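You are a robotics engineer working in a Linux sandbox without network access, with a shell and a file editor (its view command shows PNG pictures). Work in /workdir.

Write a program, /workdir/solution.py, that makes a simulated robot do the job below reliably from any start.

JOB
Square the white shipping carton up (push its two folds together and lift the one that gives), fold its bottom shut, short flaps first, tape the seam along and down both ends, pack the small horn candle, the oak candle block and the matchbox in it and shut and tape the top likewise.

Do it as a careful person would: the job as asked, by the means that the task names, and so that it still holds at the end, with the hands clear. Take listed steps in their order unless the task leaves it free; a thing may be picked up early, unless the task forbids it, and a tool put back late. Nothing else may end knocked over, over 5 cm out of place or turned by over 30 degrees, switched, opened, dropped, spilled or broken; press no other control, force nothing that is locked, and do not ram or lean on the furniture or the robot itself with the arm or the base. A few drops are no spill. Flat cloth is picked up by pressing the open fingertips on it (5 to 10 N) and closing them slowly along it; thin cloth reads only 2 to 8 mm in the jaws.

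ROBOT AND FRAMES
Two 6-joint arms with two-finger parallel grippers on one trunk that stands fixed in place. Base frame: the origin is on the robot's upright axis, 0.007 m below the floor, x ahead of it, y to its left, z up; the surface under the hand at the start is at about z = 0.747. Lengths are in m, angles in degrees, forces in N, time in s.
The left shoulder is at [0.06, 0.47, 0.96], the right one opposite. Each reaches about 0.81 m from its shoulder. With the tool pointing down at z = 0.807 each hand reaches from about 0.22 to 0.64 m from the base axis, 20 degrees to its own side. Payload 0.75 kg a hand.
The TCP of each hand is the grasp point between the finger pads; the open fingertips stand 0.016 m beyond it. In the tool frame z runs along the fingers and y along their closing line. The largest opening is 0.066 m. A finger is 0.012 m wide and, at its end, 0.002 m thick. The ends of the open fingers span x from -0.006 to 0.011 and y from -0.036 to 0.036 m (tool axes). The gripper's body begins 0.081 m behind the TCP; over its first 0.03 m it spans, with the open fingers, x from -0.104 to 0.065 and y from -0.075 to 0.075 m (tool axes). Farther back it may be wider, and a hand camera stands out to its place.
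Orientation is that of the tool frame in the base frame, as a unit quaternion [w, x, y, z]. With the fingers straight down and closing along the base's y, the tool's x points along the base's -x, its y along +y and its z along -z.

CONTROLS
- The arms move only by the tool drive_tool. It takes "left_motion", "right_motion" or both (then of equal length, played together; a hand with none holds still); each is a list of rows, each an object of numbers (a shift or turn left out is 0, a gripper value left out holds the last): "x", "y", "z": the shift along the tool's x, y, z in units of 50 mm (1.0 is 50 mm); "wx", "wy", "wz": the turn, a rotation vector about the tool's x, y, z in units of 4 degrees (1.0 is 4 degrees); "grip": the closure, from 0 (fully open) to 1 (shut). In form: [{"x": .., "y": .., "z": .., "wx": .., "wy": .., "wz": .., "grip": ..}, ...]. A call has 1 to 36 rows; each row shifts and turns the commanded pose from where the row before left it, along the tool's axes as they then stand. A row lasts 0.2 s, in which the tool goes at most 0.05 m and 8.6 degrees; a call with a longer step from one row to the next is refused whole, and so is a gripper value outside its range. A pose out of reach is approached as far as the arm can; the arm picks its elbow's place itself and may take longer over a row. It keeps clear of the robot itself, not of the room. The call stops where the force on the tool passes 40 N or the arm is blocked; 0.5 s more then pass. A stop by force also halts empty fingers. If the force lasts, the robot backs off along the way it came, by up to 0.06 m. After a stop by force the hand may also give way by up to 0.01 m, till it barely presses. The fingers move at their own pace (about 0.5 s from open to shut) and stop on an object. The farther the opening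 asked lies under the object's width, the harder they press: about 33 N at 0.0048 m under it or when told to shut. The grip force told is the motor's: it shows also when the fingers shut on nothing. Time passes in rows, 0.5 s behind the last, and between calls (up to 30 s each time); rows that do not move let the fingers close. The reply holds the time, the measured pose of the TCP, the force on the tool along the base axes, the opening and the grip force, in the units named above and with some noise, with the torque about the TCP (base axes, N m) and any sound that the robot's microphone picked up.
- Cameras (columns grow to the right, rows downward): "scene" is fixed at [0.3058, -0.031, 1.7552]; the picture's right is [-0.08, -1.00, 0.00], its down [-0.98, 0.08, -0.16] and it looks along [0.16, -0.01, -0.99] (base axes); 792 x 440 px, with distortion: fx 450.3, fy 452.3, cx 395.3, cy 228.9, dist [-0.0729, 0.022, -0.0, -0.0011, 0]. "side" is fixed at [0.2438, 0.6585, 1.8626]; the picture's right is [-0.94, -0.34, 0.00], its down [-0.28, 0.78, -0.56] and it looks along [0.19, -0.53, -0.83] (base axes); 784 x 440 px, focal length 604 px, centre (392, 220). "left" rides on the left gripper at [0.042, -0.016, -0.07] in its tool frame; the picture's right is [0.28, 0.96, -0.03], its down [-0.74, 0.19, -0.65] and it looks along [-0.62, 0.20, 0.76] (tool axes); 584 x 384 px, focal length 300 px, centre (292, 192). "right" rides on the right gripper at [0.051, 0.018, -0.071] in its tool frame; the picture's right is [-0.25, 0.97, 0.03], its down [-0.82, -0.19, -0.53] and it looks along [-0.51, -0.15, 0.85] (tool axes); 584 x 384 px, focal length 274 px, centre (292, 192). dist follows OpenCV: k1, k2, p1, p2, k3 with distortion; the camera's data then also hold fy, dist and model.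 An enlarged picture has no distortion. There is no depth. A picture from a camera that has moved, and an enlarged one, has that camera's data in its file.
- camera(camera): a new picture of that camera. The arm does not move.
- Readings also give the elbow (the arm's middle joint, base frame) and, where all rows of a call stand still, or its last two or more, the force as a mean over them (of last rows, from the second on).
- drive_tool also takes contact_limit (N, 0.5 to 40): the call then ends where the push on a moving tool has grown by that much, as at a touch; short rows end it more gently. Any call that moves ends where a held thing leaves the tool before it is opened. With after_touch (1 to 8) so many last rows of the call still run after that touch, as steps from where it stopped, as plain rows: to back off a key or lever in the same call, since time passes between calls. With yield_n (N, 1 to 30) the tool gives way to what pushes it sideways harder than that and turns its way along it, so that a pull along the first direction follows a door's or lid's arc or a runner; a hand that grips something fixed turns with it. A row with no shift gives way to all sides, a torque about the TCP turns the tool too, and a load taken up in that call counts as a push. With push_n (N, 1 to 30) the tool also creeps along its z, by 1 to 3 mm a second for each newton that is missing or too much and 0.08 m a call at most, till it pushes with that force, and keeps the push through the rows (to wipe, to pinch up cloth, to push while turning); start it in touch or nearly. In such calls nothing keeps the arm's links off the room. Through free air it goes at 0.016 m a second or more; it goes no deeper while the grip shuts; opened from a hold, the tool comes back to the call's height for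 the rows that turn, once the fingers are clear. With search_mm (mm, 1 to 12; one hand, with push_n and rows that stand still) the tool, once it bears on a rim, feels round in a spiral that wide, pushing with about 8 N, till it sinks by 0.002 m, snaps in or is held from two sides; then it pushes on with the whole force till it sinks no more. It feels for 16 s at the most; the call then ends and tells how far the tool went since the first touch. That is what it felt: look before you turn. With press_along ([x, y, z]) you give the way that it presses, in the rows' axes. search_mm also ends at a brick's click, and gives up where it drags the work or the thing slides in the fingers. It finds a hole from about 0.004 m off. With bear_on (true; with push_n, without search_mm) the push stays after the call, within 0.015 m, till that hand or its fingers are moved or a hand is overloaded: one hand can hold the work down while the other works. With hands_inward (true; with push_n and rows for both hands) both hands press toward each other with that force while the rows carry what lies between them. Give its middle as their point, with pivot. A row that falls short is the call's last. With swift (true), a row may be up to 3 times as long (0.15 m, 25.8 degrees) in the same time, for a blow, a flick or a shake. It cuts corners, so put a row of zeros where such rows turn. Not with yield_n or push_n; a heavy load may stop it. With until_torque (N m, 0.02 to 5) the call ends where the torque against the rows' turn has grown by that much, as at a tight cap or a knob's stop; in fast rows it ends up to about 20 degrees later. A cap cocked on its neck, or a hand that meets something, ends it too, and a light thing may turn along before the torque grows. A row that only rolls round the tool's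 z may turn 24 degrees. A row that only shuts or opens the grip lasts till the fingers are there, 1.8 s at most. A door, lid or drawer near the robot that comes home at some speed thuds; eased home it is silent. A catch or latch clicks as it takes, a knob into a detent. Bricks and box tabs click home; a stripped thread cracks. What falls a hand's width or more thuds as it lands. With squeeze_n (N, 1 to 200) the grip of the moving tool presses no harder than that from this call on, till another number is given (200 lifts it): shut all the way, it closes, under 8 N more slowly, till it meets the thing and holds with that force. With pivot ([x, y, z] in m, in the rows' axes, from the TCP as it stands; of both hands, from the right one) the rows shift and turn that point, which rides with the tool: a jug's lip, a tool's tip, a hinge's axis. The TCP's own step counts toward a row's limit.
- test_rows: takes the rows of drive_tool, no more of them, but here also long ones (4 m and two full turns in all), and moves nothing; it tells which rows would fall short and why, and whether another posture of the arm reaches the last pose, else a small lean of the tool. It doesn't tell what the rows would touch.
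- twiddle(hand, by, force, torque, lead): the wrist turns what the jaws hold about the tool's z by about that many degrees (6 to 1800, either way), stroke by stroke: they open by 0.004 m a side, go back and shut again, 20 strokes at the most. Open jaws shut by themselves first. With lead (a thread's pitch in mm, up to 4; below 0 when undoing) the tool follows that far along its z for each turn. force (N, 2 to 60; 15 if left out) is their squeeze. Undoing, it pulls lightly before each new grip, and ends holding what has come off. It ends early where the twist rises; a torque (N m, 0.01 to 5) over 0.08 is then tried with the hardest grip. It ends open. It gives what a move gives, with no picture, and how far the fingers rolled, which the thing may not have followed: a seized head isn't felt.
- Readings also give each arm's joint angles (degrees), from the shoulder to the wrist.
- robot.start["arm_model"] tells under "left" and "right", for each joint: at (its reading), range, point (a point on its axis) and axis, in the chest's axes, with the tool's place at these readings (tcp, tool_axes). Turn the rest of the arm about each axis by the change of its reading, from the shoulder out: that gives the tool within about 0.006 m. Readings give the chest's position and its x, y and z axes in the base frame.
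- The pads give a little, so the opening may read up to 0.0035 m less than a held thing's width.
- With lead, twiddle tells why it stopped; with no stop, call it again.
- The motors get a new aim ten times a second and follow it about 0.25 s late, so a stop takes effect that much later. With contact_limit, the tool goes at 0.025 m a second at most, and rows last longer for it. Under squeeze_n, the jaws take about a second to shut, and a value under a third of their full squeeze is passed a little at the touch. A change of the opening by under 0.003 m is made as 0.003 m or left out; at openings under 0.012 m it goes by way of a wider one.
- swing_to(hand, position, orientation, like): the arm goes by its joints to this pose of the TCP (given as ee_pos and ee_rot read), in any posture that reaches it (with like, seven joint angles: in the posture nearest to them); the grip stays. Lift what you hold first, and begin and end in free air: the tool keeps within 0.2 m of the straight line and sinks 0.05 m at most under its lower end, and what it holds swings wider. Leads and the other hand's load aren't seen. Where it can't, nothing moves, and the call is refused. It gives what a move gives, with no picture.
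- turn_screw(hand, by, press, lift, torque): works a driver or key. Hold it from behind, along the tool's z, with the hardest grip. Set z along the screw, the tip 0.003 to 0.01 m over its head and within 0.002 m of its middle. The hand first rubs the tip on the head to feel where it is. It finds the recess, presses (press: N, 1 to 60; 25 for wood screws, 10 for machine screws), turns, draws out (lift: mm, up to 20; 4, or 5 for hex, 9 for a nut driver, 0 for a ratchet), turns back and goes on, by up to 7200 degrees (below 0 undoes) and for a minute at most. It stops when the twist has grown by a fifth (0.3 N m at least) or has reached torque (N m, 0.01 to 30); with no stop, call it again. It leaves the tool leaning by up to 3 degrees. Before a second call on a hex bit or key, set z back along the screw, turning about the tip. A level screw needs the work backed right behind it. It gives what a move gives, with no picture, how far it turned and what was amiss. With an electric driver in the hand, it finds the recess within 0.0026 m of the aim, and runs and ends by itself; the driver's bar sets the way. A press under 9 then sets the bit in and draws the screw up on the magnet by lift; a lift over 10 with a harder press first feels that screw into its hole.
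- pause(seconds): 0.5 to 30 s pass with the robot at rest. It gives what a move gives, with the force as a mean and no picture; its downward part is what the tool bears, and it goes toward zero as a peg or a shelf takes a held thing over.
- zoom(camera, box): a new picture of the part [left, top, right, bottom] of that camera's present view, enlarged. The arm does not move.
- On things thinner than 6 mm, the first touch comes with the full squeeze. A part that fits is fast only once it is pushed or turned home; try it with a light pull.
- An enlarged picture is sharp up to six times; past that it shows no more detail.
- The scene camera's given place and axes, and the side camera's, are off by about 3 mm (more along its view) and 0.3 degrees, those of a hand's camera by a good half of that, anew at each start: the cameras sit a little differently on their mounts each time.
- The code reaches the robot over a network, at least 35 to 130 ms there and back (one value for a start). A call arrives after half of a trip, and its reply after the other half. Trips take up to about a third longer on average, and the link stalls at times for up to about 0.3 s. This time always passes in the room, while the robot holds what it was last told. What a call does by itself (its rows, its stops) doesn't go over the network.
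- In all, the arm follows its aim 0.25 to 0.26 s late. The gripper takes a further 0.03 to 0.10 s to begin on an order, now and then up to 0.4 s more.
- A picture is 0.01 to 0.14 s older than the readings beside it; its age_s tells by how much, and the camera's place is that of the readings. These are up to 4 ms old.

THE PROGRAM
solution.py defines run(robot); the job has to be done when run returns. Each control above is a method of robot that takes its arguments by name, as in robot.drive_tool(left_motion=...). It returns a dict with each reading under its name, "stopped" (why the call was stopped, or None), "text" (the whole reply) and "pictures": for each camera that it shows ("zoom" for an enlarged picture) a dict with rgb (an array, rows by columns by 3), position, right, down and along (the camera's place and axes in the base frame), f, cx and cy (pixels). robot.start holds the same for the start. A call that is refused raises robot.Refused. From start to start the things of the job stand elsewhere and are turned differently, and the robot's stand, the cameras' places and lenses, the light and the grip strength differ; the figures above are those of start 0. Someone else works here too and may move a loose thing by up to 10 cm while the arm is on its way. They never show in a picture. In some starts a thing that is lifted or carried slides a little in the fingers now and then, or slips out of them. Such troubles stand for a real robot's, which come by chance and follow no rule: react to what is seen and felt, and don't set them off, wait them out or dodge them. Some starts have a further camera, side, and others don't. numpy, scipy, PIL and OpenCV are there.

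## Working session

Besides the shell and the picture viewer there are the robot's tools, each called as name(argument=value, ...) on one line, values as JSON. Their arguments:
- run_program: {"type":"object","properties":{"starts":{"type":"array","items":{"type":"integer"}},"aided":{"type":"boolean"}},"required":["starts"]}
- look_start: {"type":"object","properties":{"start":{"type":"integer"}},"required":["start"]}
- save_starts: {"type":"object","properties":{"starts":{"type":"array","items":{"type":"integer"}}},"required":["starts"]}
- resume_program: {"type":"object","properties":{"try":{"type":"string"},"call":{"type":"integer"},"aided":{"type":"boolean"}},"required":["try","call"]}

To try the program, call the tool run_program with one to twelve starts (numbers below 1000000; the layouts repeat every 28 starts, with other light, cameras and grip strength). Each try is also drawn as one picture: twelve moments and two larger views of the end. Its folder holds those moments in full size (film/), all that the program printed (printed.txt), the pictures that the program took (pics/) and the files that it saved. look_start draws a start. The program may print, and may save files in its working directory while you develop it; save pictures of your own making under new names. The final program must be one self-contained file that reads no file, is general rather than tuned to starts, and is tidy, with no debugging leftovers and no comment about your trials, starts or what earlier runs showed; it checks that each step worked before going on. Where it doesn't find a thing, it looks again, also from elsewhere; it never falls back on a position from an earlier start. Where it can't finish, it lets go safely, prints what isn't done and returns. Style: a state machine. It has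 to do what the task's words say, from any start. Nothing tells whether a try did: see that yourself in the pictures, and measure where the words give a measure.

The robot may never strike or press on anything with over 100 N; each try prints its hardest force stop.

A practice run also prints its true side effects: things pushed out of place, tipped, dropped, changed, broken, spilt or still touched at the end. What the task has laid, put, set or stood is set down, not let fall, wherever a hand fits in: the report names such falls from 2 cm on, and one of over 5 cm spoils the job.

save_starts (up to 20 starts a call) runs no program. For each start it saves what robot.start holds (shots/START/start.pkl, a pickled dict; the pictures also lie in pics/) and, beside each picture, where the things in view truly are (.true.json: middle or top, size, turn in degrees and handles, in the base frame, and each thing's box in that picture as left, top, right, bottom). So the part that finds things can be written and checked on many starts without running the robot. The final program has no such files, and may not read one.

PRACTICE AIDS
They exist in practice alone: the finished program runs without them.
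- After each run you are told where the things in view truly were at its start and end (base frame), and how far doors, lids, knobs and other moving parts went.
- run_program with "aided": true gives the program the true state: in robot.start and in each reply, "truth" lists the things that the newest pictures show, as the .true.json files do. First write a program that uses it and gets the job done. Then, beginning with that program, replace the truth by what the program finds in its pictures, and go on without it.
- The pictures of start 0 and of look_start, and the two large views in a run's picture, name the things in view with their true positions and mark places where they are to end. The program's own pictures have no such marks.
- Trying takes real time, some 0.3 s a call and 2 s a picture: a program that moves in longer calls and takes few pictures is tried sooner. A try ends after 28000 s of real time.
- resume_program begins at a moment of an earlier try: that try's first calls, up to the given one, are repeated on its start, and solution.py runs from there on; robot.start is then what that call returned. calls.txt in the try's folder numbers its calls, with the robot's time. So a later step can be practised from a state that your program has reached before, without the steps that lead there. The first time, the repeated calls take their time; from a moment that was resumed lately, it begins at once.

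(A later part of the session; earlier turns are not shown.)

```bash
cd /workdir && sed -n 520,560p src/60_job.py; cat src/55_hands.py
```

```text
        self.descend(self.approach(self.pressing_run, [-0.04], [0], [OPEN], (12, 22, 0, 30), (42, 34, 50)), 0.04)
        left.busy = True
        ajar, self.carton = self.carton, self.carton.folded(range(4), 90)
        self.lay(self.outward_run(*outward)[right])

        self.move({left: left.shifted(Z * 0.04 - self.carton.lengthwise(X) * 0.03)}, 0.05)
        runs = self.easiest(self.pressing_run, [-0.02], [0.056], [0.03], (90, 78, 66, 55), (55, 65))
        self.reach(runs)
        self.move(runs, 0.06)
        run = self.easiest(self.homeward_run, (-74, -70, -66, -62, -56), (-14, -20, -26, -32), (58, 48))[right]
        self.wring(right, run)
        self.lay(run)
        self.move({right: run[12:]}, 0.08)

        self.move({left: [left.shifted(), backed(left.way, 0.05, Z * 0.04)]})
        left.busy = False
        self.put_back(right)
        self.see_carton(self.carton, ajar)
        self.taped.append(self.carton.upper)
        return self.judge()

    def finish(self):
        for arm in self.arms:
            self.retire(arm)


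def run(robot):
    job = Job(robot)
    state = job.take_stock
    while state:
        state = state()


# ---------------------------------------------------------------- handling

PAD = vec(0.004, 0, 0)             # where the fingers pinch a flap
HEEL = vec(0.011, 0, 0.016)        # the corner of a leaning fingertip that touches down
TOE = vec(-0.003, 0, 0.016)        # and the one that leads
GRASP_LEANS = 25, 15, 35


def shoved(box, balls, step, rub):
    """The poses that a box on the table goes through while these balls push it, step by step.

    `rub` is how far from its middle it rubs on the table, as a share of its half diagonal.
    """
    centre, R, half = box
    gyration = half[:2] @ half[:2] * rub ** 2
    for k in itertools.count():
        local = level((balls[:, :3] + step * k - centre) @ R)
        nearest = np.clip(local, -half, half)
        depths = balls[:, 3] - np.linalg.norm(local - nearest, axis=1)
        i = depths.argmax()
        if 0 < depths[i] < balls[i, 3]:
            normal = unit(nearest[i] - local[i])
            lever = cross(nearest[i], normal)[2]
            slide = depths[i] / (1 + lever ** 2 / gyration)
            centre, R = centre + R @ normal * slide, rot_z(slide * lever / gyration) @ R
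        yield Box(centre, R, half)


class Hands(Watch):
    """Chooses among ways of doing a thing, and takes and puts down loose things."""

    def merit(self, runs, but=None):
        """How many degrees of the joints, or millimetres of room, runs of way points have to spare."""
        plans = {arm: arm.plan(run) for arm, run in runs.items()}
        worst = min(easy for easy, _ in plans.values())
        if worst < -20:
            return worst
        balls = [[arm.balls(q, way.opening) for q, way in zip(plans[arm][1], run)] for arm, run in runs.items()]
        gaps = [ball_gap(a, b) - 0.005 for a, b in zip(*balls)] if len(balls) == 2 else []
        swept = np.vstack([b[7:] for path in balls for b in path])
        gaps += [box_gap(swept, [PLATFORM]) - 0.003, ball_gap(swept, self.clutter(but))]
        if but:
            gaps.append(box_gap(swept, self.carton.boxes))
        return min(worst, 1000 * min(gaps))

    def choose(self, build, options, but=None):
        """The merit of the first options with which build() gives easy runs, or else of the best, and the options."""
        tried = []
        for option in itertools.product(*options):
            tried.append((self.merit(build(*option), but), option))
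            if tried[-1][0] > 4:
                break
        return max(tried, key=lambda t: t[0])

    def easiest(self, build, *options):
        return build(*self.choose(build, options)[1])

    def approach(self, build, *options, kind=None):
        """Brings the hands to where the runs of build() begin and looks again from there; gives the runs."""
        for _ in range(4):
            merit, option = self.choose(build, options, kind)
            if merit < -25:
                raise Trouble('the work is out of reach')
            runs = build(*option)
            self.reach(runs)
            if kind:
                self.see_thing(kind, *runs)
            else:
                self.glance(*runs)
            runs = build(*option)
            if all(norm(run[0].p - arm.way.p) < 0.02 and angle_between(run[0].R, arm.way.R) < 12
                   for arm, run in runs.items()):
                return runs
        raise Trouble('the work does not stay in its place')

    def descend(self, runs, speed=0.06):
        """Goes exactly to the second way points of the runs and slowly on through the rest."""
        self.move(part(runs, 0, 2))
        self.settle(*runs)
        self.move(part(runs, 2), speed)

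    def grasp_run(self, arm, thing, *option):
        way = thing.grasp(*option)
        return {arm: [backed(way, 0.09), backed(way, 0.04), way, backed(way, 0, Z * 0.085)]}

    def pick(self, arm, kind, *options):
        runs = self.approach(lambda *option: self.grasp_run(arm, self.things[kind], *option), *options, kind=kind)
        self.descend(part(runs, 0, 3))
        self.jaws(0, arm, squeeze_n=kind.squeeze)
        thing = self.things[kind]
        askew = wrap(bearing(arm.way.R[:, 1]) - bearing(thing.R[:, 1]) - kind.turns[0], 90)
        arm.grip, arm.busy = thing.nudged(vec(0, 0, 0, askew, 0)).gripped(*arm.way[:2]), True
        self.check_grip(arm)
        self.move({arm: arm.shifted(Z * 0.085)}, 0.06)
        self.check_grip(arm)

    def holds(self, arm):
        return arm.grip is not None and abs(arm.width - arm.grip.width) < 0.011

    def check_grip(self, arm):
        if not self.holds(arm):
            raise Trouble('the %s is not in the jaws' % arm.grip.name)

    def release(self, arm):
        arm.grip, arm.busy = None, False
        self.jaws(min(OPEN, arm.width + 0.016), arm, squeeze_n=200)

    def laying_run(self, arm, thing):
        way = placed(thing.centre, thing.R @ arm.grip.R.T, at=arm.grip.centre)
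        return {arm: [backed(way, 0, Z * 0.085), way]}

    def put(self, arm, thing):
        """Lays what the arm holds down in the pose of `thing`."""
        runs = self.laying_run(arm, thing)
        self.reach(runs)
        self.check_grip(arm)
        self.move(runs, 0.06)
        self.things[type(thing)] = thing
        self.release(arm)
        self.move({arm: [backed(arm.way, 0.03), backed(arm.way, 0.03, Z * 0.06)]})

    def put_back(self, arm):
        home = self.things[type(arm.grip)]
        poses = [home.nudged(vec(0, 0, 0, turned, 0)) for turned in (0, 5, -5, 10, -10)]
        self.put(arm, *self.choose(lambda pose: self.laying_run(arm, pose), [poses], type(home))[1])

    def shove(self, box_now, cost, stances, kind=None):
        """Pushes a boxy thing over the table with shut fingertips, to the cheapest pose; gives that pose."""
        box = box_now()

        def build(arm, stance, start, stroke):
            centre, R, _ = box_now()
            point = level(centre + R @ start) + Z * self.table
            first = placed(point, leaning(heading(bearing(point - arm.shoulder) + stance[1] * arm.sign), stance[0]), 0, at=HEEL)
            last = backed(first, 0, R @ stroke)
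            return {arm: [backed(first, 0, Z * 0.085), backed(first, 0, Z * 0.045), first, last,
                          backed(last, 0, Z * 0.085 - R @ stroke * 0.1)]}

        pushes = []
        starts = np.vstack([rectangle(*box.half[:2] + gap, 0, [1, 1]) for gap in (0.014, 0.035)]).reshape(-1, 3)
        for arm, start, stance in itertools.product(self.arms, starts, stances):
            first = build(arm, stance, start, ZERO)[arm][2]
            easy, path = arm.plan([first])
            balls = arm.balls(path[0], 0.0) if easy > 0 else None
            if balls is None or box_gap(balls, [box]) < 0.005:
                continue
            balls = balls[balls[:, 2] - balls[:, 3] / 2 < box.centre[2] + box.half[2]]
            for step in (heading(toward) * 0.003 for toward in range(0, 360, 15 if kind else 30)):
                if step @ start < 0:
                    poses = enumerate(shoved(box, balls, box.R @ step, 1.2 if kind else 0.58))
                    pushes += [(cost(pose) + 0.0003 * k, pose, (arm, stance, start, step * k))
                               for k, pose in itertools.islice(poses, 9, 25 + int(box.half[0] * 290), 3)]
        for price, pose, option in sorted(pushes, key=lambda push: push[0]):
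            if price > cost(box):
                break
            rim = pose.centre + rectangle(*pose.half[:2], 0, [1, 1]).reshape(-1, 3) @ pose.R.T
            if (self.ground.margin(rim).min() > -0.02 and box_gap(self.clutter(kind), [pose]) > 0
                    and not (kind and box_distance(rim, self.carton.boxes).min() < 0.015)
                    and self.merit(build(*option), kind) > -4):
                self.descend(self.approach(lambda: build(*option), kind=kind))
                return pose
        raise Trouble('there is no way to push it to a better place')

    def withdraw(self, arm):
        """Takes a hand a little way off the work, along its fingers if it can."""
        def run(back, up, lean):
            way = backed(arm.way, back, Z * up)
            return {arm: [swung(way, way.p, cross(way.p - arm.shoulder, Z), lean)]}

        if self.slack(arm, arm.q).min() < -0.005:
            self.move(self.easiest(run, (0,) if arm.grip else (0.045, 0.02, 0), (0.05,) if arm.grip else (0.025, 0.05), (0, 8, 16)), 0.06)

    def let_go(self):
        """Sets down what the hands hold and takes them off the work."""
        for arm in self.arms:
            self.anchor(arm)
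        pinching = [arm for arm in self.arms if arm.grip is None and arm.squeeze > 8 and 0.001 < arm.width < 0.007]
        if pinching:
            with suppress(Trouble):
                self.move({arm: arm.shifted(-Z * 0.09) for arm in pinching}, 0.025, contact_limit=7)
        for arm in sorted(self.arms, key=self.holds, reverse=True):
            if not self.holds(arm):
                if arm.grip:
                    self.lost[type(arm.grip)] = level(arm.point()) + Z * self.table
                with suppress(Trouble):
                    self.release(arm)
            with suppress(Trouble):
                self.withdraw(arm)
        for arm in self.arms:
            if self.holds(arm):
                self.put_back(arm)
```

```bash
cd /workdir && cat src/40_body.py src/50_watch.py
```

```text
# ---------------------------------------------------------------- moving

PLATFORM = Box(vec(-0.33, 0, 0.33), np.eye(3), vec(0.5, 1, 0.5))
CLUTTER = 0.075   # nothing that lies on the table is higher
OUTSIDE = -0.56   # the right arm does not swing out beyond its shoulder
BACK = 0.67       # tall things stand at the back of the table


def blend(a, b, t):
    """The way point at the fraction t from a to b; b's point `at` goes straight."""
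    R = a.R @ exp_rot(log_rot(a.R.T @ b.R) * t)
    point = (a.p + a.R @ b.at) * (1 - t) + (b.p + b.R @ b.at) * t
    return placed(point, R, b.opening, a.force * (1 - t) + b.force * t, b.at)


def part(runs, first, last=None):
    return {arm: run[first:last] for arm, run in runs.items()}


def closure(opening):
    return float(np.clip(1 - opening / OPEN, 0, 1))


class Body:
    """Turns way points into rows and plays them."""

    def __init__(self, robot):
        self.robot = robot
        self.left, self.right = self.arms = Arm('left'), Arm('right')
        self.table = 0.742
        self.carton, self.heard = None, ''
        self.take(robot.start if 'left_ee_pos' in robot.start else robot.pause(seconds=0.5))
        for arm in self.arms:
            arm.stand()

    def other(self, arm):
        return self.right if arm is self.left else self.left

    def take(self, reply):
        if 'left_ee_pos' in reply:
            for arm in self.arms:
                arm.take(reply)
        return reply

    def wait(self, seconds):
        self.take(self.robot.pause(seconds=seconds))

    def swing(self, arm, q):
        """Goes to a posture close by, by the joints; tells whether the robot did so."""
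        p, R = arm.aim(q, ZERO, TIP)
        x, y, z, w = Rotation.from_matrix(R).as_quat()
        try:
            self.take(self.robot.swing_to(
                hand=arm.name, position=p.tolist(), orientation=[float(v) for v in (w, x, y, z)],
                like=np.insert(np.degrees(q), 2, 0).tolist()))
        except self.robot.Refused:
            return False
        arm.command = p, R
        return True

    def anchor(self, arm):
        """Gives the arm a commanded pose that is known exactly."""
        arm.stand()
        if not self.swing(arm, arm.q):
            arm.command = arm.read_pose

    def move(self, ways, speed=0.14, spin=30, rest=0, **options):
        """Takes the arms in `ways` through their way points, in step with each other."""
        ways = {arm: w if isinstance(w, list) else [w] for arm, w in ways.items()}
        steps = {arm: [(arm.q, arm.way)] for arm in ways}
        for i in range(max(map(len, ways.values()))):
            legs = {arm: (steps[arm][-1][1], w[min(i, len(w) - 1)]) for arm, w in ways.items()}
            seconds = max(max(norm(b.p - a.p) / speed, norm(b.p - a.p + (b.R - a.R) @ b.at) / speed,
                              angle_between(a.R, b.R) / spin, norm(b.force - a.force) / 20)
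                          for a, b in legs.values())
            count = max(1, int(np.ceil(seconds / 0.2 - 0.05)))
            for arm, (a, b) in legs.items():
                for k in range(count):
                    way = blend(a, b, (k + 1) / count)
                    q = arm.solve(way, steps[arm][-1][0])
                    if q is None or abs(q[4]) > 0.3 and np.abs(q - steps[arm][-1][0]).max() > 1.6:
                        raise Trouble('the %s hand cannot reach %s' % (arm.name, np.round(way.p, 3)))
                    steps[arm].append((q, way))
        self.play({arm: s[1:] + s[-1:] * rest for arm, s in steps.items()}, **options)
        for arm in ways:
            arm.q = arm.solve(arm.way, arm.read)

    def sweep(self, arm, path, opening):
        """Takes the arm through a list of postures."""
        steps, last = [], arm.q
        pace = 1 if arm.grip is None else 0.6
        for a, b in zip([arm.q] + path, path):
            count = int(np.degrees(np.abs(b - a).max()) * 2) + 1
            for k in range(1, count + 1):
                q = a + (b - a) * k / count
                (p, R), (p0, R0) = arm.true_pose(q), arm.true_pose(last)
                if k == count or max(norm(p - p0) / 0.03, angle_between(R, R0) / 6.3, max(abs(q - last)) / 0.16) > pace:
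                    steps.append((q, Way(p, R, opening)))
                    last = q
        self.follow(arm, steps)

    def wring(self, arm, run):
        """Turns the wrist over into the posture for a run, while the point `at` goes straight to where that begins."""
        path, at = arm.plan(run)[1], run[0].at
        if not path:
            raise Trouble('the work is out of reach')
        steps, q = [], arm.q
        for t in np.linspace(0, 1, 8 + int(np.abs(path[0] - arm.q).max() / 0.15))[1:]:
            target = blend(arm.way, run[0], min(1, 3 * t))
            q = np.r_[q[:3], (arm.q + (path[0] - arm.q) * t)[3:]]
            for _ in range(4):
                p, R = arm.true_pose(q)
                point, (joints, axes) = p + R @ at, arm.chain(q)[2:]
                q[:3] += np.linalg.solve(np.cross(axes[:3], point - joints[:3]).T, target.p + target.R @ at - point)
            steps.append((q, Way(*arm.true_pose(q), at=at)))
        self.follow(arm, steps)

    def follow(self, arm, steps):
        """Plays steps in free air, and swings by the joints over those with a straight wrist."""
        def straight(i):
            return abs(steps[i][0][4]) < 0.1 and i < len(steps) - 1

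        for skipped, group in itertools.groupby(range(len(steps)), straight):
            group = list(group)
            if not skipped:
                if group[0]:
                    self.swing(arm, steps[group[0]][0])
                self.play({arm: [steps[i] for i in group]})
        if np.abs(arm.read - arm.q).max() > 0.6:
            self.anchor(arm)
            raise Trouble('the %s arm took another posture' % arm.name)

    def play(self, steps, **options):
        """Plays (posture, way point) steps."""
        rows = {arm: [] for arm in steps}
        for i in range(len(next(iter(steps.values())))):
            aims = {arm: arm.aim(s[i][0], s[i][1].force, s[i][1].at) for arm, s in steps.items()}
            parts = 1 + int(max(max(norm(p - arm.command[0]) / 0.049, angle_between(R, arm.command[1]) / 8.5)
                                for arm, (p, R) in aims.items()))
            for arm, (p, R) in aims.items():
                p0, R0 = arm.command
                spin = log_rot(R0.T @ R) / parts
                arm.command, arm.way = (p, R), steps[arm][i][1]
                for k in range(parts):
                    shift = (R0 @ exp_rot(spin * k)).T @ (p - p0) / parts
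                    values = np.r_[shift / 0.05, np.degrees(spin) / 4].tolist()
                    row = dict(zip(('x', 'y', 'z', 'wx', 'wy', 'wz'), values))
                    if arm.way.opening is not None:
                        row['grip'] = closure(arm.way.opening)
                    rows[arm].append(row)
        self.heard = ''
        for first in range(0, len(next(iter(rows.values()))), 36):
            motions = {arm.name + '_motion': r[first:first + 36] for arm, r in rows.items()}
            reply = self.take(self.robot.drive_tool(**motions, **options))
            self.heard += reply['text'].partition('heard:')[2].split('\n')[0]
            if reply['stopped'] or 'out of reach' in reply['text']:
                for arm in self.arms:
                    self.anchor(arm)
                raise Trouble(reply['stopped'] or 'a pose was out of reach')

    def settle(self, *arms, within=0.0015):
        """Takes out what the free arms still lie off their way points."""
        for _ in range(2):
            off = [arm for arm in arms if norm(arm.point(arm.way.at) - arm.way.p - arm.way.R @ arm.way.at) > within]
            if not off:
                return
            for arm in off:
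                arm.bias = np.clip(arm.bias + 0.8 * (arm.read - arm.q), -0.02, 0.02)
                arm.q = arm.read
            self.move({arm: arm.way for arm in off})

    def jaws(self, opening, *arms, **options):
        self.move({arm: arm.way._replace(opening=opening) for arm in arms}, rest=1, **options)

    def slack(self, arm, q):
        """The room that a posture has to spare toward each thing that a travelling arm keeps off."""
        other, balls = self.other(arm), arm.balls(q)
        return vec(box_gap(balls[7:], [PLATFORM]) - 0.015,
                   np.min(balls[:, 2] - balls[:, 3]) - self.table - CLUTTER,
                   np.min(balls[:, 1] - balls[:, 3]) - OUTSIDE,
                   BACK - np.max(balls[:, 0] + balls[:, 3]),
                   box_gap(balls, self.carton and self.carton.boxes) - 0.025,
                   ball_gap(balls, other.balls(other.q)) - 0.03,
                   ball_gap(balls[:10], balls[14:]) - 0.005)

    def route(self, arm, goal):
        """Postures by which the arm gets to the posture `goal` without touching anything."""
        ends = [(arm.balls(q), self.slack(arm, q)) for q in (arm.q, goal)]

        def clear(q):
            balls = arm.balls(q)
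            needed = np.min([slack + 0.12 * np.abs(balls - end).max() for end, slack in ends], axis=0)
            return np.all(self.slack(arm, q) > np.minimum(needed, 0) - 0.004)

        def length(*path):
            return sum(np.abs(arm.balls(a) - arm.balls(b)).max() + 0.05 * norm(a - b) for a, b in zip(path, path[1:]))

        def passable(*path):
            return all(clear(a + (b - a) * t) for a, b in zip(path, path[1:])
                       for t in np.linspace(0, 1, int(length(a, b) / 0.02) + 3)[1:-1])

        if passable(arm.q, goal):
            return [goal]
        dice = np.random.default_rng(0)
        trees, routes = ([[arm.q]], [[goal]]), []
        for attempt in range(600):
            a, b = (tree[dice.integers(len(tree))][-1] for tree in trees)
            near = a + (b - a) * np.clip(dice.uniform(-0.4, 1.4), 0, 1)
            p, R = arm.true_pose(near)
            spread = min(0.05 + attempt / 500, 0.15)
            via = arm.solve(Way(p + (dice.normal(size=3) * 0.7 + Z * 0.7 - R[:, 2] * 0.5) * spread,
                                exp_rot(dice.normal(size=3) * spread * 2.5) @ R), near)
            if via is None or not clear(via):
                continue
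            links = []
            for tree in trees:
                nearest = tree[:1] + sorted(tree[1:], key=lambda path: norm(path[-1] - via))[:3]
                link = next((path + [via] for path in nearest if passable(path[-1], via)), None)
                if link:
                    tree.append(link)
                    links.append(link)
            if len(links) == 2:
                routes.append(links[0] + links[1][-2::-1])
            if len(routes) > 5 - attempt / 15 and routes:
                return min(routes, key=lambda path: length(*path))[1:]
        raise Trouble('the %s arm finds no free way' % arm.name)

    def travel(self, arm, goal, opening=None):
        arm.bias = np.zeros(6)
        self.sweep(arm, self.route(arm, goal), opening)

    def retire(self, arm):
        self.travel(arm, arm.postures(Way(vec(0.4, -0.4 * arm.sign, 1.02), leaning(X, 15)))[0])

    def reach(self, runs):
        """Takes the arms through free air to where their runs begin, in postures that suit the whole runs."""
        paths = {arm: arm.plan(run)[1] for arm, run in runs.items()}
        if not all(paths.values()):
            raise Trouble('the work is out of reach')

        def gap(arm):
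            other = self.other(arm)
            return min(ball_gap(arm.balls(q), other.balls(other.q)) for q in paths[arm][:1 if other in runs else None])

        order = sorted(runs, key=gap, reverse=True)
        if gap(order[0]) < 0.06 and not self.other(order[0]).busy:
            self.retire(self.other(order[0]))
        for arm in order:
            self.travel(arm, paths[arm][0], runs[arm][0].opening)


# ---------------------------------------------------------------- looking

class Watch(Body):
    """Takes pictures and keeps track of where things are."""

    def __init__(self, robot):
        super().__init__(robot)
        self.stands = {name: Stand() for name in robot.start['pictures'] if name in ('scene', 'side')}
        carriers = dict(self.stands, left=self.left, right=self.right)
        self.survey = [View(picture, carriers[name], self.arms) for name, picture in robot.start['pictures'].items()]
        self.mounts = {view.carrier: view.mount for view in self.survey}
        self.ground, self.sighting = None, []
        self.things, self.lost = {}, {}   # by their kinds: where things lie, and where they left a hand

    def hand_views(self, *arms):
        self.wait(0.5)
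        return [View(self.take(self.robot.camera(camera=arm.name))['pictures'][arm.name], arm, self.arms)
                for arm in arms]

    def room_views(self, target=None, radius=0.2):
        """Pictures from the fixed cameras, enlarged round the target if there is one."""
        views = []
        for name, stand in self.stands.items():
            if target is None:
                views.append(View(self.take(self.robot.camera(camera=name))['pictures'][name], stand, self.arms))
                continue
            whole = next(view for view in self.survey if view.carrier is stand)
            size = vec(*whole.rgb.shape[1::-1])
            half = size * min(0.5, radius * whole.focal[1] / norm(target - whole.place()) / size[1])
            middle = whole.project(target)
            if np.all(np.abs(middle - size / 2) < size / 2):
                middle = np.clip(middle, half, size - half)
                reply = self.take(self.robot.zoom(camera=name, box=np.r_[middle - half, middle + half].astype(int).tolist()))
                views.append(View(reply['pictures']['zoom'], stand, self.arms))
        return views

    def viewpoints(self, arm, target, distance, lean, spare=0.0):
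        """The free postures from which the arm's camera sees the target past its fingers, the best first."""
        position, axes = self.mounts[arm]
        gaze = unit(axes[:, 2] - 0.22 * axes[:, 1])
        options = itertools.product((0, 0.08, 0.16, 0.24), (0, -17, 17, 32), range(-165, 180, 15))
        for farther, steeper, aside in sorted(options, key=lambda o: o[0] / 0.08 + abs(o[1]) / 25 + abs(o[2]) / 150):
            R = leaning(heading(bearing(target - arm.shoulder) + aside), lean + steeper)
            easy, path = arm.plan([Way(target - R @ (position + gaze * (distance + farther)), R)])
            if easy > 0 and path[0][4] > 0 and self.slack(arm, path[0]).min() > spare:
                yield path[0]

    def tour(self, arm, target, count, distance=0.28):
        """So many pictures of the target, from poses as different as they can be."""
        postures = np.array(list(itertools.islice(self.viewpoints(arm, target, distance, 0, 0.025), count ** 2 * 2)))
        if not len(postures):
            return []
        weights = vec(2, 2, 2, 1.5, 1.5, 0.7)
        chosen = [int(np.argmin(np.linalg.norm(postures - np.median(postures, axis=0), axis=1)))]
        while len(chosen) < min(count, len(postures)):
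            chosen.append(int(cdist(postures * weights, postures[chosen] * weights).min(axis=1).argmax()))
        views = []
        while chosen:
            nearest = min(chosen, key=lambda i: np.abs(postures[i] - arm.q).max())
            chosen.remove(nearest)
            self.travel(arm, postures[nearest], OPEN)
            views += self.hand_views(arm)
        return views

    def look_at(self, target, distance, lean):
        """Pictures of the target from the fixed cameras and from each free hand."""
        arms = []
        for arm in sorted(self.arms, key=lambda arm: norm(arm.way.p - target)):
            posture = None if arm.busy else next(self.viewpoints(arm, target, distance, lean), None)
            if posture is not None:
                self.travel(arm, posture, OPEN)
                arms.append(arm)
        return self.hand_views(*arms) + self.room_views(target)

    def look_round(self):
        """Finds the flat carton, and by it the table's height and the errors of arms and cameras."""
        middle = find_flat(self.survey, self.table)[0].centre
        self.survey += self.tour(self.left, vec(0.48, 0.6, self.table), 2, 0.36)
        self.survey += self.tour(self.right, middle, 6)
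        self.survey += self.tour(self.right, middle - Y * 0.28, 2, 0.33)
        self.survey += self.room_views()
        self.survey += self.tour(self.left, middle + Y * 0.3 + X * 0.03, 3)
        self.survey += self.tour(self.left, middle + Y * 0.08, 5)
        flats = find_flat(self.survey, self.table)
        found = calibrate(self.survey, max(flats, key=lambda flat: calibrate(self.survey, flat).support))
        if found.support < 0.4:
            raise Trouble('the flat carton is not to be seen')
        self.carton, self.table = found.shape, found.shape.centre[2] - FLAT_HEIGHT
        self.ground = Ground(self.survey, self.table, self.carton)
        for arm in self.arms:
            arm.way = Way(*arm.true_pose(arm.q))

    def clutter(self, but=None):
        """Balls that fill the loose things on the table."""
        return np.vstack([vec(9, 9, 9, 0), self.ground.heaps]
                         + [thing.balls for kind, thing in self.things.items() if kind is not but])

    def seek(self, views, kind, region):
        """Searches a region of the plan, beside the carton and the other things."""
        points = PLAN[region] + Z * (self.table + 0.006)
        region[region] = ((box_distance(points, self.carton.boxes) > 0.006)
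                          & (cdist(points[:, :2], self.clutter(kind)[:, :2]).min(axis=1) > 0.03))
        return search(views, kind, self.table, region)

    def find(self, kind, near=None):
        """Finds a thing anywhere on the table, or near where it was, from more and more sides."""
        if near is None:
            views, region = list(self.survey), self.ground.room > (-0.04 if kind is Gun else 0.005)
        else:
            views, region = self.look_at(near, 0.3, 0), np.linalg.norm(PLAN - level(near), axis=2) < 0.17
        for count in (2, 3, 0):
            found = self.seek(views, kind, region)
            if found.support > kind.sure * (1 if count else 0.75):
                self.things[kind] = found.shape
                return
            target = found.shape.centre if near is None else near
            views += self.tour(self.left if target[1] > 0 else self.right, target, count, 0.25)
        raise Trouble('the %s is not to be seen' % kind.name)

    def see_thing(self, kind, arm):
        """Makes sure from close by that a thing still lies where it was."""
        thing = self.things[kind]
        views = self.hand_views(arm)
        found = best_fit(fit_thing(views, thing.nudged([*thing.R[:, 1] * aside, 0, 0]), 0.005) for aside in (0, 0.008, -0.008))
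        if found.support > 0.45 and found.count >= 8:
            self.things[kind] = found.shape
        else:
            self.find(kind, thing.centre)

    def see_gun(self, arm):
        """Finds how the gun sits in the jaws."""
        gun = arm.grip.carried(*arm.pose())
        views = self.look_at(gun.at(Gun.roller * 0.7), 0.25, 50)

        def slid(start):
            return fit(views, lambda x: Gun(gun.centre + gun.R @ (start + x[:3]), gun.R @ exp_rot(np.radians(x[3:]))),
                       [0.006, 0.001, 0.005, 1, 4, 3], 0.006)

        found = best_fit(slid(start * 0.008) for start in (ZERO, X, -X, Z, -Z))
        if found.support > 0.38:
            arm.grip = found.shape.gripped(*arm.pose())

    def see_carton(self, *guesses):
        """Looks at the carton and takes the guess that turns out right, corrected."""
        guesses = [guess.resting(self.table) for guess in guesses or [self.carton]]
        self.carton = guesses[0]
        self.sighting = self.look_at(self.carton.centre + Z * 0.015, 0.36, 15)
        self.carton = self.recognise(self.sighting, guesses).shape

    def see_flat(self, guess):
        self.sighting = self.look_at(guess.centre, 0.4, 0)
        self.carton = self.recognise(self.sighting, [guess] + find_flat(self.sighting, self.table)).shape

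    def recognise(self, views, guesses, aloft=False):
        return best_fit(fit_carton(views, guess, 0.02, aloft=aloft) for guess in guesses)

    def glance(self, *arms):
        """Makes sure from where the hands are that the carton still stands where it was."""
        views = self.hand_views(*arms) + self.room_views(self.carton.centre)
        found = fit_carton(views, self.carton, 0.008, 0.3)
        if found.support > 0.35 and np.abs(found.shape.corners() - self.carton.corners()).max() < 0.007:
            self.carton = fit_carton(views + self.sighting, found.shape, 0.002, 0.3).shape
        else:
            self.see_carton()
```

```bash
cd /workdir && cat src/20_carton.py src/25_things.py; cat tools/ed.py tools/lg.sh; sed -n 1,200p tools/env.py | cut -c1-220
```

```text
# ---------------------------------------------------------------- the carton

LENGTH, WIDTH, HALF_WALL, FLAP, BOARD = 0.22, 0.15, 0.0505, 0.076, 0.004
FLAT_CORNER, FLAT_HEIGHT = 2.0, 0.0066   # the flat carton gapes a little; the height of its middle
BOTTOM, TOP = 0, 1
LONG, SHORT = (0, 2), (1, 3)


def strokes_round(corners, counts):
    """Cuts the sides of a polygon into so many strokes each, of five points each."""
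    corners = np.array(corners, float)
    sides = zip(corners, np.roll(corners, -1, axis=0), counts)
    return np.vstack([a + (b - a) * ((np.arange(5 * n) + 0.7) / (5 * n + 0.4)).reshape(n, 5, 1) for a, b, n in sides])


def panel_strokes():
    """Strokes round both faces of the twelve panels, anticlockwise and in half sizes, and their panels."""
    strokes = [strokes_round([(-s, s, -1), (-s, s, 1), (s, s, 1), (s, s, -1)], [3, 8 if panel % 2 == 0 else 6] * 2)
               for panel in range(12) for s in (1, -1)]
    return np.vstack(strokes), np.repeat(np.arange(24) // 2, [len(s) for s in strokes])


PANEL_STROKES, PANEL_OF = panel_strokes()


class Flap(namedtuple('Flap', 'hinge out axis angle half')):
    """A flap: the middle of its crease, its wall's outward normal, the way it points when unfolded."""

    @property
    def crease(self):
        """The axis about which it folds inward."""
        return cross(self.out, self.axis)

    def along(self, angle=None):
        angle = self.angle if angle is None else angle
        return self.axis * cos(angle) - self.out * sin(angle)

    def normal(self, angle=None):
        return cross(self.along(angle), self.crease)

    def point(self, radius, angle=None):
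        return self.hinge + self.along(angle) * radius


class Carton:
    """The tube of four walls with its eight flaps.

    Its x runs along the long walls and its z toward the bottom flaps; `corner` is the
    angle between its walls.
    """

    ink = vec(0.5, -0.4, -0.8)

    def __init__(self, centre, R, corner, folds=None):
        self.centre, self.R, self.corner = centre, R, corner
        self.folds = np.zeros((2, 4)) if folds is None else np.array(folds, float)

    @staticmethod
    def lying(centre, yaw, corner):
        return Carton(centre, frame(cross(heading(yaw), Z), y=Z), corner)

    def moved(self, Q, pivot, step=ZERO):
        return Carton(pivot + Q @ (self.centre - pivot) + step, Q @ self.R, self.corner, self.folds)

    def nudged(self, x):
        """Shifted by x[:3], turned by x[3:6], opened by x[6] and with its flaps folded on by the rest."""
        rise = self.R[2] @ (heading(self.corner + x[6]) - heading(self.corner)) * WIDTH / 2
        return Carton(self.centre + x[:3] + Z * rise, exp_rot(np.radians(x[3:6])) @ self.R,
                      self.corner + x[6], self.folds + x[7:].reshape(2, 4))

    def resting(self, table):
        """Set level on the table."""
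        up = max(np.vstack([self.R.T, -self.R.T]), key=lambda axis: axis[2])
        tilt = cross(up, Z)
        carton = self.moved(exp_rot(tilt / np.sinc(np.arcsin(norm(tilt)) / np.pi)), self.centre)
        lowest = min(box.centre[2] - np.abs(box.R[2]) @ box.half for box in carton.boxes)
        return carton.moved(np.eye(3), ZERO, Z * (table - lowest))

    def opened(self, corner):
        return Carton(self.centre, self.R, corner, self.folds)

    def folded(self, walls, angles):
        """With the upper flaps of these walls at other angles."""
        carton = self.opened(self.corner)
        carton.folds[self.upper, list(walls)] = angles
        return carton

    def stood(self, x, y, yaw):
        """Slid to that place and turned the shorter way till it runs along that yaw."""
        return self.moved(turn(Z, wrap(yaw - bearing(self.R[:, 0]), 180)), self.centre, level(vec(x, y, 0) - self.centre))

    def lengthwise(self, direction):
        """Its long axis, by the end that points more in that direction."""
        return unit(level(self.R[:, 0])) * np.sign(self.R[:, 0] @ direction)

    def corners(self):
        long = self.R[:, 0] * LENGTH / 2
        short = self.R @ heading(self.corner) * WIDTH / 2
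        return self.centre + np.array([-long - short, long - short, long + short, short - long])

    @property
    def upper(self):
        return BOTTOM if self.R[2, 2] > 0 else TOP

    def flap(self, wall, end=None):
        end = self.upper if end is None else end
        a, b = self.corners()[[wall, (wall + 1) % 4]]
        out = cross(unit(b - a), self.R[:, 2])
        axis = self.R[:, 2] * (1 if end == BOTTOM else -1)
        hinge = (a + b + out * BOARD) / 2 + axis * (HALF_WALL - BOARD * (wall in SHORT))
        return Flap(hinge, out, axis, self.folds[end, wall], norm(b - a) / 2 - 0.003)

    def facing(self, direction, walls, end=None):
        return max((self.flap(wall, end) for wall in walls), key=lambda flap: flap.out @ direction)

    @property
    def lid(self):
        """The middle of its upper side when that is shut."""
        return self.centre + self.flap(0).axis * (HALF_WALL + BOARD / 2)

    @cached_property
    def boxes(self):
        """The walls, the bottom flaps and the top flaps."""
        walls, flaps = [], []
        for end, wall in itertools.product((BOTTOM, TOP), range(4)):
            f = self.flap(wall, end)
            flaps.append(Box(f.point(FLAP / 2), np.column_stack([f.crease, f.normal(), f.along()]),
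                             vec(f.half, BOARD / 2, FLAP / 2)))
            if end == BOTTOM:
                height = (f.hinge - self.centre) @ f.axis
                walls.append(Box(f.hinge - f.axis * height, np.column_stack([f.crease, f.out, f.axis]),
                                 vec(f.half + 0.003, BOARD / 2, height)))
        return walls + flaps

    @cached_property
    def faces(self):
        """The strokes round the panels' broad faces, and those faces' normals."""
        centres, axes, halves = (np.array(part)[PANEL_OF] for part in zip(*self.boxes))
        strokes = centres[:, None] + np.einsum('gij,gkj->gki', axes, PANEL_STROKES * halves[:, None])
        return strokes, axes[:, :, 1] * PANEL_STROKES[:, 0, 1:2]

    def outline(self, eye):
        return self.faces[0]

    def visible(self, strokes, eye):
        middles = strokes.mean(axis=1)
        rays = (eye - middles) / np.linalg.norm(eye - middles, axis=1)[:, None]
        level = PANEL_STROKES[:, :, 2].mean(axis=1)
        on_wall = PANEL_OF < 4
        fold = self.folds[np.where(on_wall, level < 0, PANEL_OF // 4 - 1), PANEL_OF % 4]
        unbent = ((level < -0.999) | on_wall & (level > 0.999)) & (np.abs(fold) < 35)
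        seen = (np.sum(self.faces[1] * rays, axis=1) > 0.15) & ~unbent
        seen[seen] = ~shadowed(middles[seen] + self.faces[1][seen] * 0.0005, rays[seen], self.boxes)
        return seen


# ---------------------------------------------------------------- the loose things

PLAIN, DARK, RED, PALE, BROWN = ZERO, vec(-1, 0.3, 0), vec(0, 1, -0.2), vec(0.7, -0.7, 0), vec(-0.5, 1, -0.4)


def ring(centre, radius, count):
    """Strokes anticlockwise round a level circle."""
    angles = np.linspace(0, 360, 5 * count, endpoint=False).reshape(count, 5, 1)
    return centre + radius * (X * cos(angles) + Y * sin(angles))


def rectangle(half_x, half_y, height, counts):
    return strokes_round([(half_x * x, half_y * y, height) for x, y in ((-1, -1), (1, -1), (1, 1), (-1, 1))], counts * 2)


def flanks(spine, eye, count):
    """Strokes along both sides of a round body as the eye sees it; the spine's rows are (x, y, z, radius)."""
    curve = CubicSpline(np.linspace(0, 1, len(spine)), spine)
    steps = np.linspace(0.02, 0.98, 5 * count)
    points, radii = curve(steps)[:, :3], curve(steps)[:, 3:]
    side = np.cross(curve(steps, 1)[:, :3], eye - points)
    side *= radii / np.linalg.norm(side, axis=1)[:, None]
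    return np.vstack([points + side, (points - side)[::-1]]).reshape(-1, 5, 3)


class Thing:
    """A loose thing. Its measures are in mm, from the spot on the table under its grasp."""

    name = ''
    symmetry = 360    # the turn after which it looks the same
    shell = None      # balls (x, y, z, radius) that fill it
    breadth = 0       # between the jaws
    fingertips = 0, 0 # how far ahead of its spot and how high they take it
    turns = (0,)      # the ways round in which a hand can take it
    play = (10,)      # by how many degrees the open jaws may stand askew
    shy = 0           # by how many mm for each such degree they then stay back
    squeeze, weight, balance = 12, 0.5, ZERO
    size_spread = 0.06
    look_alikes = (0, 0), (0, -7), (0, 7)   # shifts along x and turns that a fit may mistake
    sure = 0.58       # the support with which it counts as seen

    def __init__(self, centre, R, size=1.0):
        self.centre, self.R, self.size = centre, R, size

    def parts(self, eye):
        """Pairs of strokes and of how their inside differs in colour; the most telling first."""
        raise NotImplementedError

    def at(self, local):
        return self.centre + local @ self.R.T * (self.size / 1000)

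    @cached_property
    def ink(self):
        return np.vstack([np.tile(ink, (len(strokes), 1)) for strokes, ink in self.parts(Z * 1000)])

    @cached_property
    def balls(self):
        return np.c_[self.at(self.shell[:, :3]), self.shell[:, 3] * self.size / 1000]

    @property
    def box(self):
        low, high = (self.shell[:, :3] - self.shell[:, 3:]).min(axis=0), (self.shell[:, :3] + self.shell[:, 3:]).max(axis=0)
        return Box(self.at((low + high) / 2), self.R, (high - low - 4) * self.size / 2000)

    @property
    def width(self):
        return self.breadth * self.size / 1000

    def outline(self, eye):
        return self.at(np.vstack([strokes for strokes, _ in self.parts((eye - self.centre) @ self.R * 1000)]))

    def visible(self, strokes, eye):
        return np.ones(len(strokes), bool)

    def grasp(self, turned, lean, roll=0):
        """The way point at which the open jaws stand round it."""
        askew = min((wrap(turned - square, 180) for square in self.turns), key=abs)
        toward, along = (heading(bearing(self.R[:, 0]) + turned - off) for off in (0, askew))
        opening = min(OPEN, self.width + 0.026)
        ahead, height = (vec(*self.fingertips) - [self.shy * max(0, abs(askew) - 8), 0]) / 1000
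        return placed(self.centre + along * ahead + Z * (height + abs(sin(roll)) * (opening / 2 - 0.01)),
                      turn(toward, roll) @ leaning(toward, lean), opening)

    def carried(self, p, R):
        """From a frame with this origin and these axes into the base frame."""
        return type(self)(p + R @ self.centre, R @ self.R, self.size)

    def gripped(self, p, R):
        return self.carried(-p @ R, R.T)

    def nudged(self, x):
        """Shifted by x[:3], turned by x[3] and grown by x[4]."""
        return type(self)(self.centre + x[:3], turn(Z, x[3]) @ self.R, self.size + x[4])


class Horn(Thing):
    name, breadth, fingertips, turns = 'horn candle', 35, (0, 7), (-8,)
    play = (20,)
    look_alikes = (0, 0), (0.014, 8), (-0.014, -8), (0.028, 16)
    shell = np.array([(42, -0.5, 22, 20), (20, -0.5, 20.5, 18.7), (0, 0.5, 18.5, 17.2), (-23.5, 5.5, 16.2, 14.8),
                      (-44, 16, 13.2, 12), (-59.3, 28.8, 10.2, 9.2), (-71.5, 44, 6.8, 6), (-80, 61, 3.5, 2.5)])

    def parts(self, eye):
        x, y, z, radius = self.shell[0]
        mouth = ring(ZERO, radius, 8) @ np.array([Y, Z, X]) + (x, y, z)
        return [(flanks(self.shell, eye, 9), DARK), (mouth[:4], PLAIN)]


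class Block(Thing):
    name, symmetry, breadth, fingertips, turns = 'candle block', 90, 54, (10, 12), (0, 90, 180, 270)
    play = ()
    look_alikes = (0, 0), (0, 22), (0, 45), (0, -22)
    shell = np.array([(x, y, 22, 15) for x in (-14, 14) for y in (-14, 14)])

    def parts(self, eye):
        return [(ring(Z * 36, 18.3, 12), DARK), (rectangle(27, 27, 36, [4, 4]), PLAIN)]


class Matchbox(Thing):
    name, symmetry, breadth, fingertips, turns = 'matchbox', 180, 48, (-8, 7), (0, 180)
    play, shy = (10, 23), 0.85
    shell = np.array([(x, y, 11, 13) for x in (-27, -9, 9, 27) for y in (-13, 13)])

    def parts(self, eye):
        return [(rectangle(32, 19, 22, [5, 3]), PALE), (rectangle(37.5, 24, 22, [4, 3]), PLAIN)]


class Gun(Thing):
    """The tape gun lies on its side plate; x runs from its handle toward its roller."""

    name, breadth, fingertips, size_spread = 'tape gun', 24, (10, 11), 0.001
    squeeze, weight, balance = 200, 4.5, vec(62, 5, 29)
    lean = 38   # so taken, the handle's tail bears on the hand and the gun cannot droop
    roll, roller = vec(77, 27, 0), vec(183.5, -34, 0)
    shell = np.array([(x, 0, 29, 16) for x in range(-97, 12, 20)]
                     + [(77 + 29 * cos(a), 27 + 29 * sin(a), 29, 27) for a in range(0, 360, 45)]
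                     + [(x, y, z, 13) for x, y in ((183, -34), (165, -45), (160, -15)) for z in (15, 43)]
                     + [(134, -13, 29, 25), (97, -28, 29, 20)])

    def parts(self, eye):
        side = 1 if eye[2] > 29 else -1
        face = Z * (29 + 24 * side)
        view = unit((eye - Z * 29) * (Y + Z))
        handle = flanks([(x, 0, 29, 6 + 6 * abs(view[2]) + 11 * abs(view[1])) for x in (-106, 8)], eye, 7)
        hub, roll, roller = (ring(centre + face, radius, count)[::side, ::side] for centre, radius, count in (
            (self.roll, 37.5, 14), (self.roll, 54, 14), (self.roller, 12, 6)))
        return [(hub, RED), (handle, RED), (roll, PLAIN), (roller, DARK)]


GOODS = Horn, Block, Matchbox
import re
def sub(f,a,b,n=1):
    p='/workdir/'+f; s=open(p).read()
    assert s.count(a)>=1,(f,a[:60]); assert n==0 or s.count(a)==n,(f,a[:60],s.count(a))
    open(p,'w').write(s.replace(a,b))
def between(f,a,b,new):
    p='/workdir/'+f; s=open(p).read(); assert s.count(a)==1,(f,a,s.count(a)); i=s.index(a); j=s.index(b,i+1) if b else len(s)
    open(p,'w').write(s[:i]+new+s[j:])
H,M,C,T,V,B,W,N,J=['src/'+x+'.py' for x in('00_head','10_motion','20_carton','25_things','30_vision','40_body','50_watch','55_hands','60_job')]
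#!/bin/bash
# lg.sh RUN [start..]: the notable lines of the logs
cd /workdir; r=$1; shift; for d in $(if [ $# = 0 ]; then ls -d runs/${r}_start*; else for s in $@; do echo runs/${r}_start$s; done; fi); do echo "== $d"; grep -vE "heard: (rip|snap)|  see |^[0-9]+ t[0-9]+ [a-z_]+$| flat " $d/log.txt | cut -c1-${W:-200}; grep -E "^[0-9]+ t[0-9]+ [a-z_]+$" $d/log.txt | awk '{printf "%s:%s ",$1,$3}'; echo; done
import builtins,glob,pickle,sys,time,os,json
for _f in sorted(glob.glob('/workdir/src/*.py')): exec(compile(open(_f).read(),_f,'exec'))
np.set_printoptions(precision=4,suppress=True,linewidth=200)
def draw(v,shapes,scale=1,tag='',crop=None):
    im=cv2.resize(np.ascontiguousarray(v.rgb[...,::-1]),None,fx=scale,fy=scale,interpolation=cv2.INTER_CUBIC); v.place()
    for c in cv2.findContours(cv2.resize((v.free<.5).astype(np.uint8),im.shape[1::-1]),0,2)[0]: cv2.polylines(im,[c],1,(255,0,255),1)
    for s,col in zip(shapes,[(0,255,0),(0,255,255),(255,255,0),(0,0,255),(255,0,0)]*3):
        st=s.outline(v.eye); ok=s.visible(st,v.eye)
        for p in v.project(st[ok])[:,::2].reshape(-1,2): cv2.circle(im,tuple(((p+.5)*scale-.5).round().astype(int).tolist()),0 if scale<1.4 else 1,col,-1)
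    if crop:
        c=(v.project(shapes[0].centre)+.5)*scale; im=cv2.getRectSubPix(im,(crop,crop),tuple(np.clip(c,0,3000).tolist()))
    cv2.putText(im,tag,(2,12),0,.45,(0,255,255)); return im
def mont(ims,cols,size=None,out='/workdir/v/a.jpg'):
    size=size or ims[0].shape[1::-1]; ims=[cv2.resize(i,size,interpolation=cv2.INTER_AREA) for i in ims]; ims+=[ims[0]*0]*(-len(ims)%cols)
    cv2.imwrite(out,np.vstack([np.hstack(ims[i:i+cols]) for i in range(0,len(ims),cols)]),[1,93])
exec(compile(open('/workdir/exp/dev2.py').read(),'/workdir/exp/dev2.py','exec')); log=print
LAY=pickle.load(open('/workdir/shots/lay.pkl','rb'))
def start(s): return type('R',(),dict(start=pickle.load(open(f'/workdir/shots/{s}/start.pkl','rb'))))
def rect(v,O,e1,e2,r1,r2,res,dots=True):
    g1,g2=np.meshgrid(np.arange(r1[0],r1[1],res),np.arange(r2[0],r2[1],res)); v.place()
    im=np.ascontiguousarray(sample(v.rgb,v.project(O+g1[...,None]*e1+g2[...,None]*e2))[...,::-1])
    for a in range(int(np.ceil(r1[0]*100)),int(r1[1]*100)+1):
        for b in range(int(np.ceil(r2[0]*100)),int(r2[1]*100)+1):
            if dots: cv2.circle(im,(round((a/100-r1[0])/res),round((b/100-r2[0])/res)),3 if a==b==0 else 1 if a%5==b%5==0 else 0,(255,255,0),-1)
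    return im
def survey(s,run='044'): return loadall(glob.glob(f'/workdir/runs/{run}_start{s}/survey.pkl')[0])[0]
def truth0(s):
    T={t['name']:t for t in LAY[s%28]['things']}
    if os.path.exists('/workdir/shots/more.pkl'): T=dict(pickle.load(open('/workdir/shots/more.pkl','rb')).get(s%28,{}),**T)
    return T
SURV=[('044',s) for s in (2,5,12,13,14,17,19,26)]+[('045',s) for s in (40,41,42,33)]
def offset(b,s): return level(b.carton.centre-LAY[s%28]['flat'][0]-.185*LAY[s%28]['flat'][1])
class Dev(Job): pass
def replay_survey(run):
    f=f'/workdir/runs/{run}/survey2.pkl'
    if not os.path.exists(f):
        j=loadall(sorted(glob.glob(f'/workdir/runs/{run}/state_*'),key=lambda f:int(f.split('state_')[1].split('_')[0]))[0])[0][0]
        L=loadall(f'/workdir/runs/{run}/rec.pkl'); n=int([l for l in open(f'/workdir/runs/{run}/log.txt') if ' flat ' in l][0].split()[0])
        car=dict(j.stands,left=j.left,right=j.right); j.survey=[]
        for name,k,r in L[:n+1]:
            if 'left_ee_pos' in r:
                for a in j.arms: a.take(r)
            if name in('start','camera'): j.survey+=[View(p,car[c],j.arms) for c,p in unpack(r)['pictures'].items() if name=='start' or c==k['camera']]
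        dump(j,f)
    return loadall(f)[0]
```

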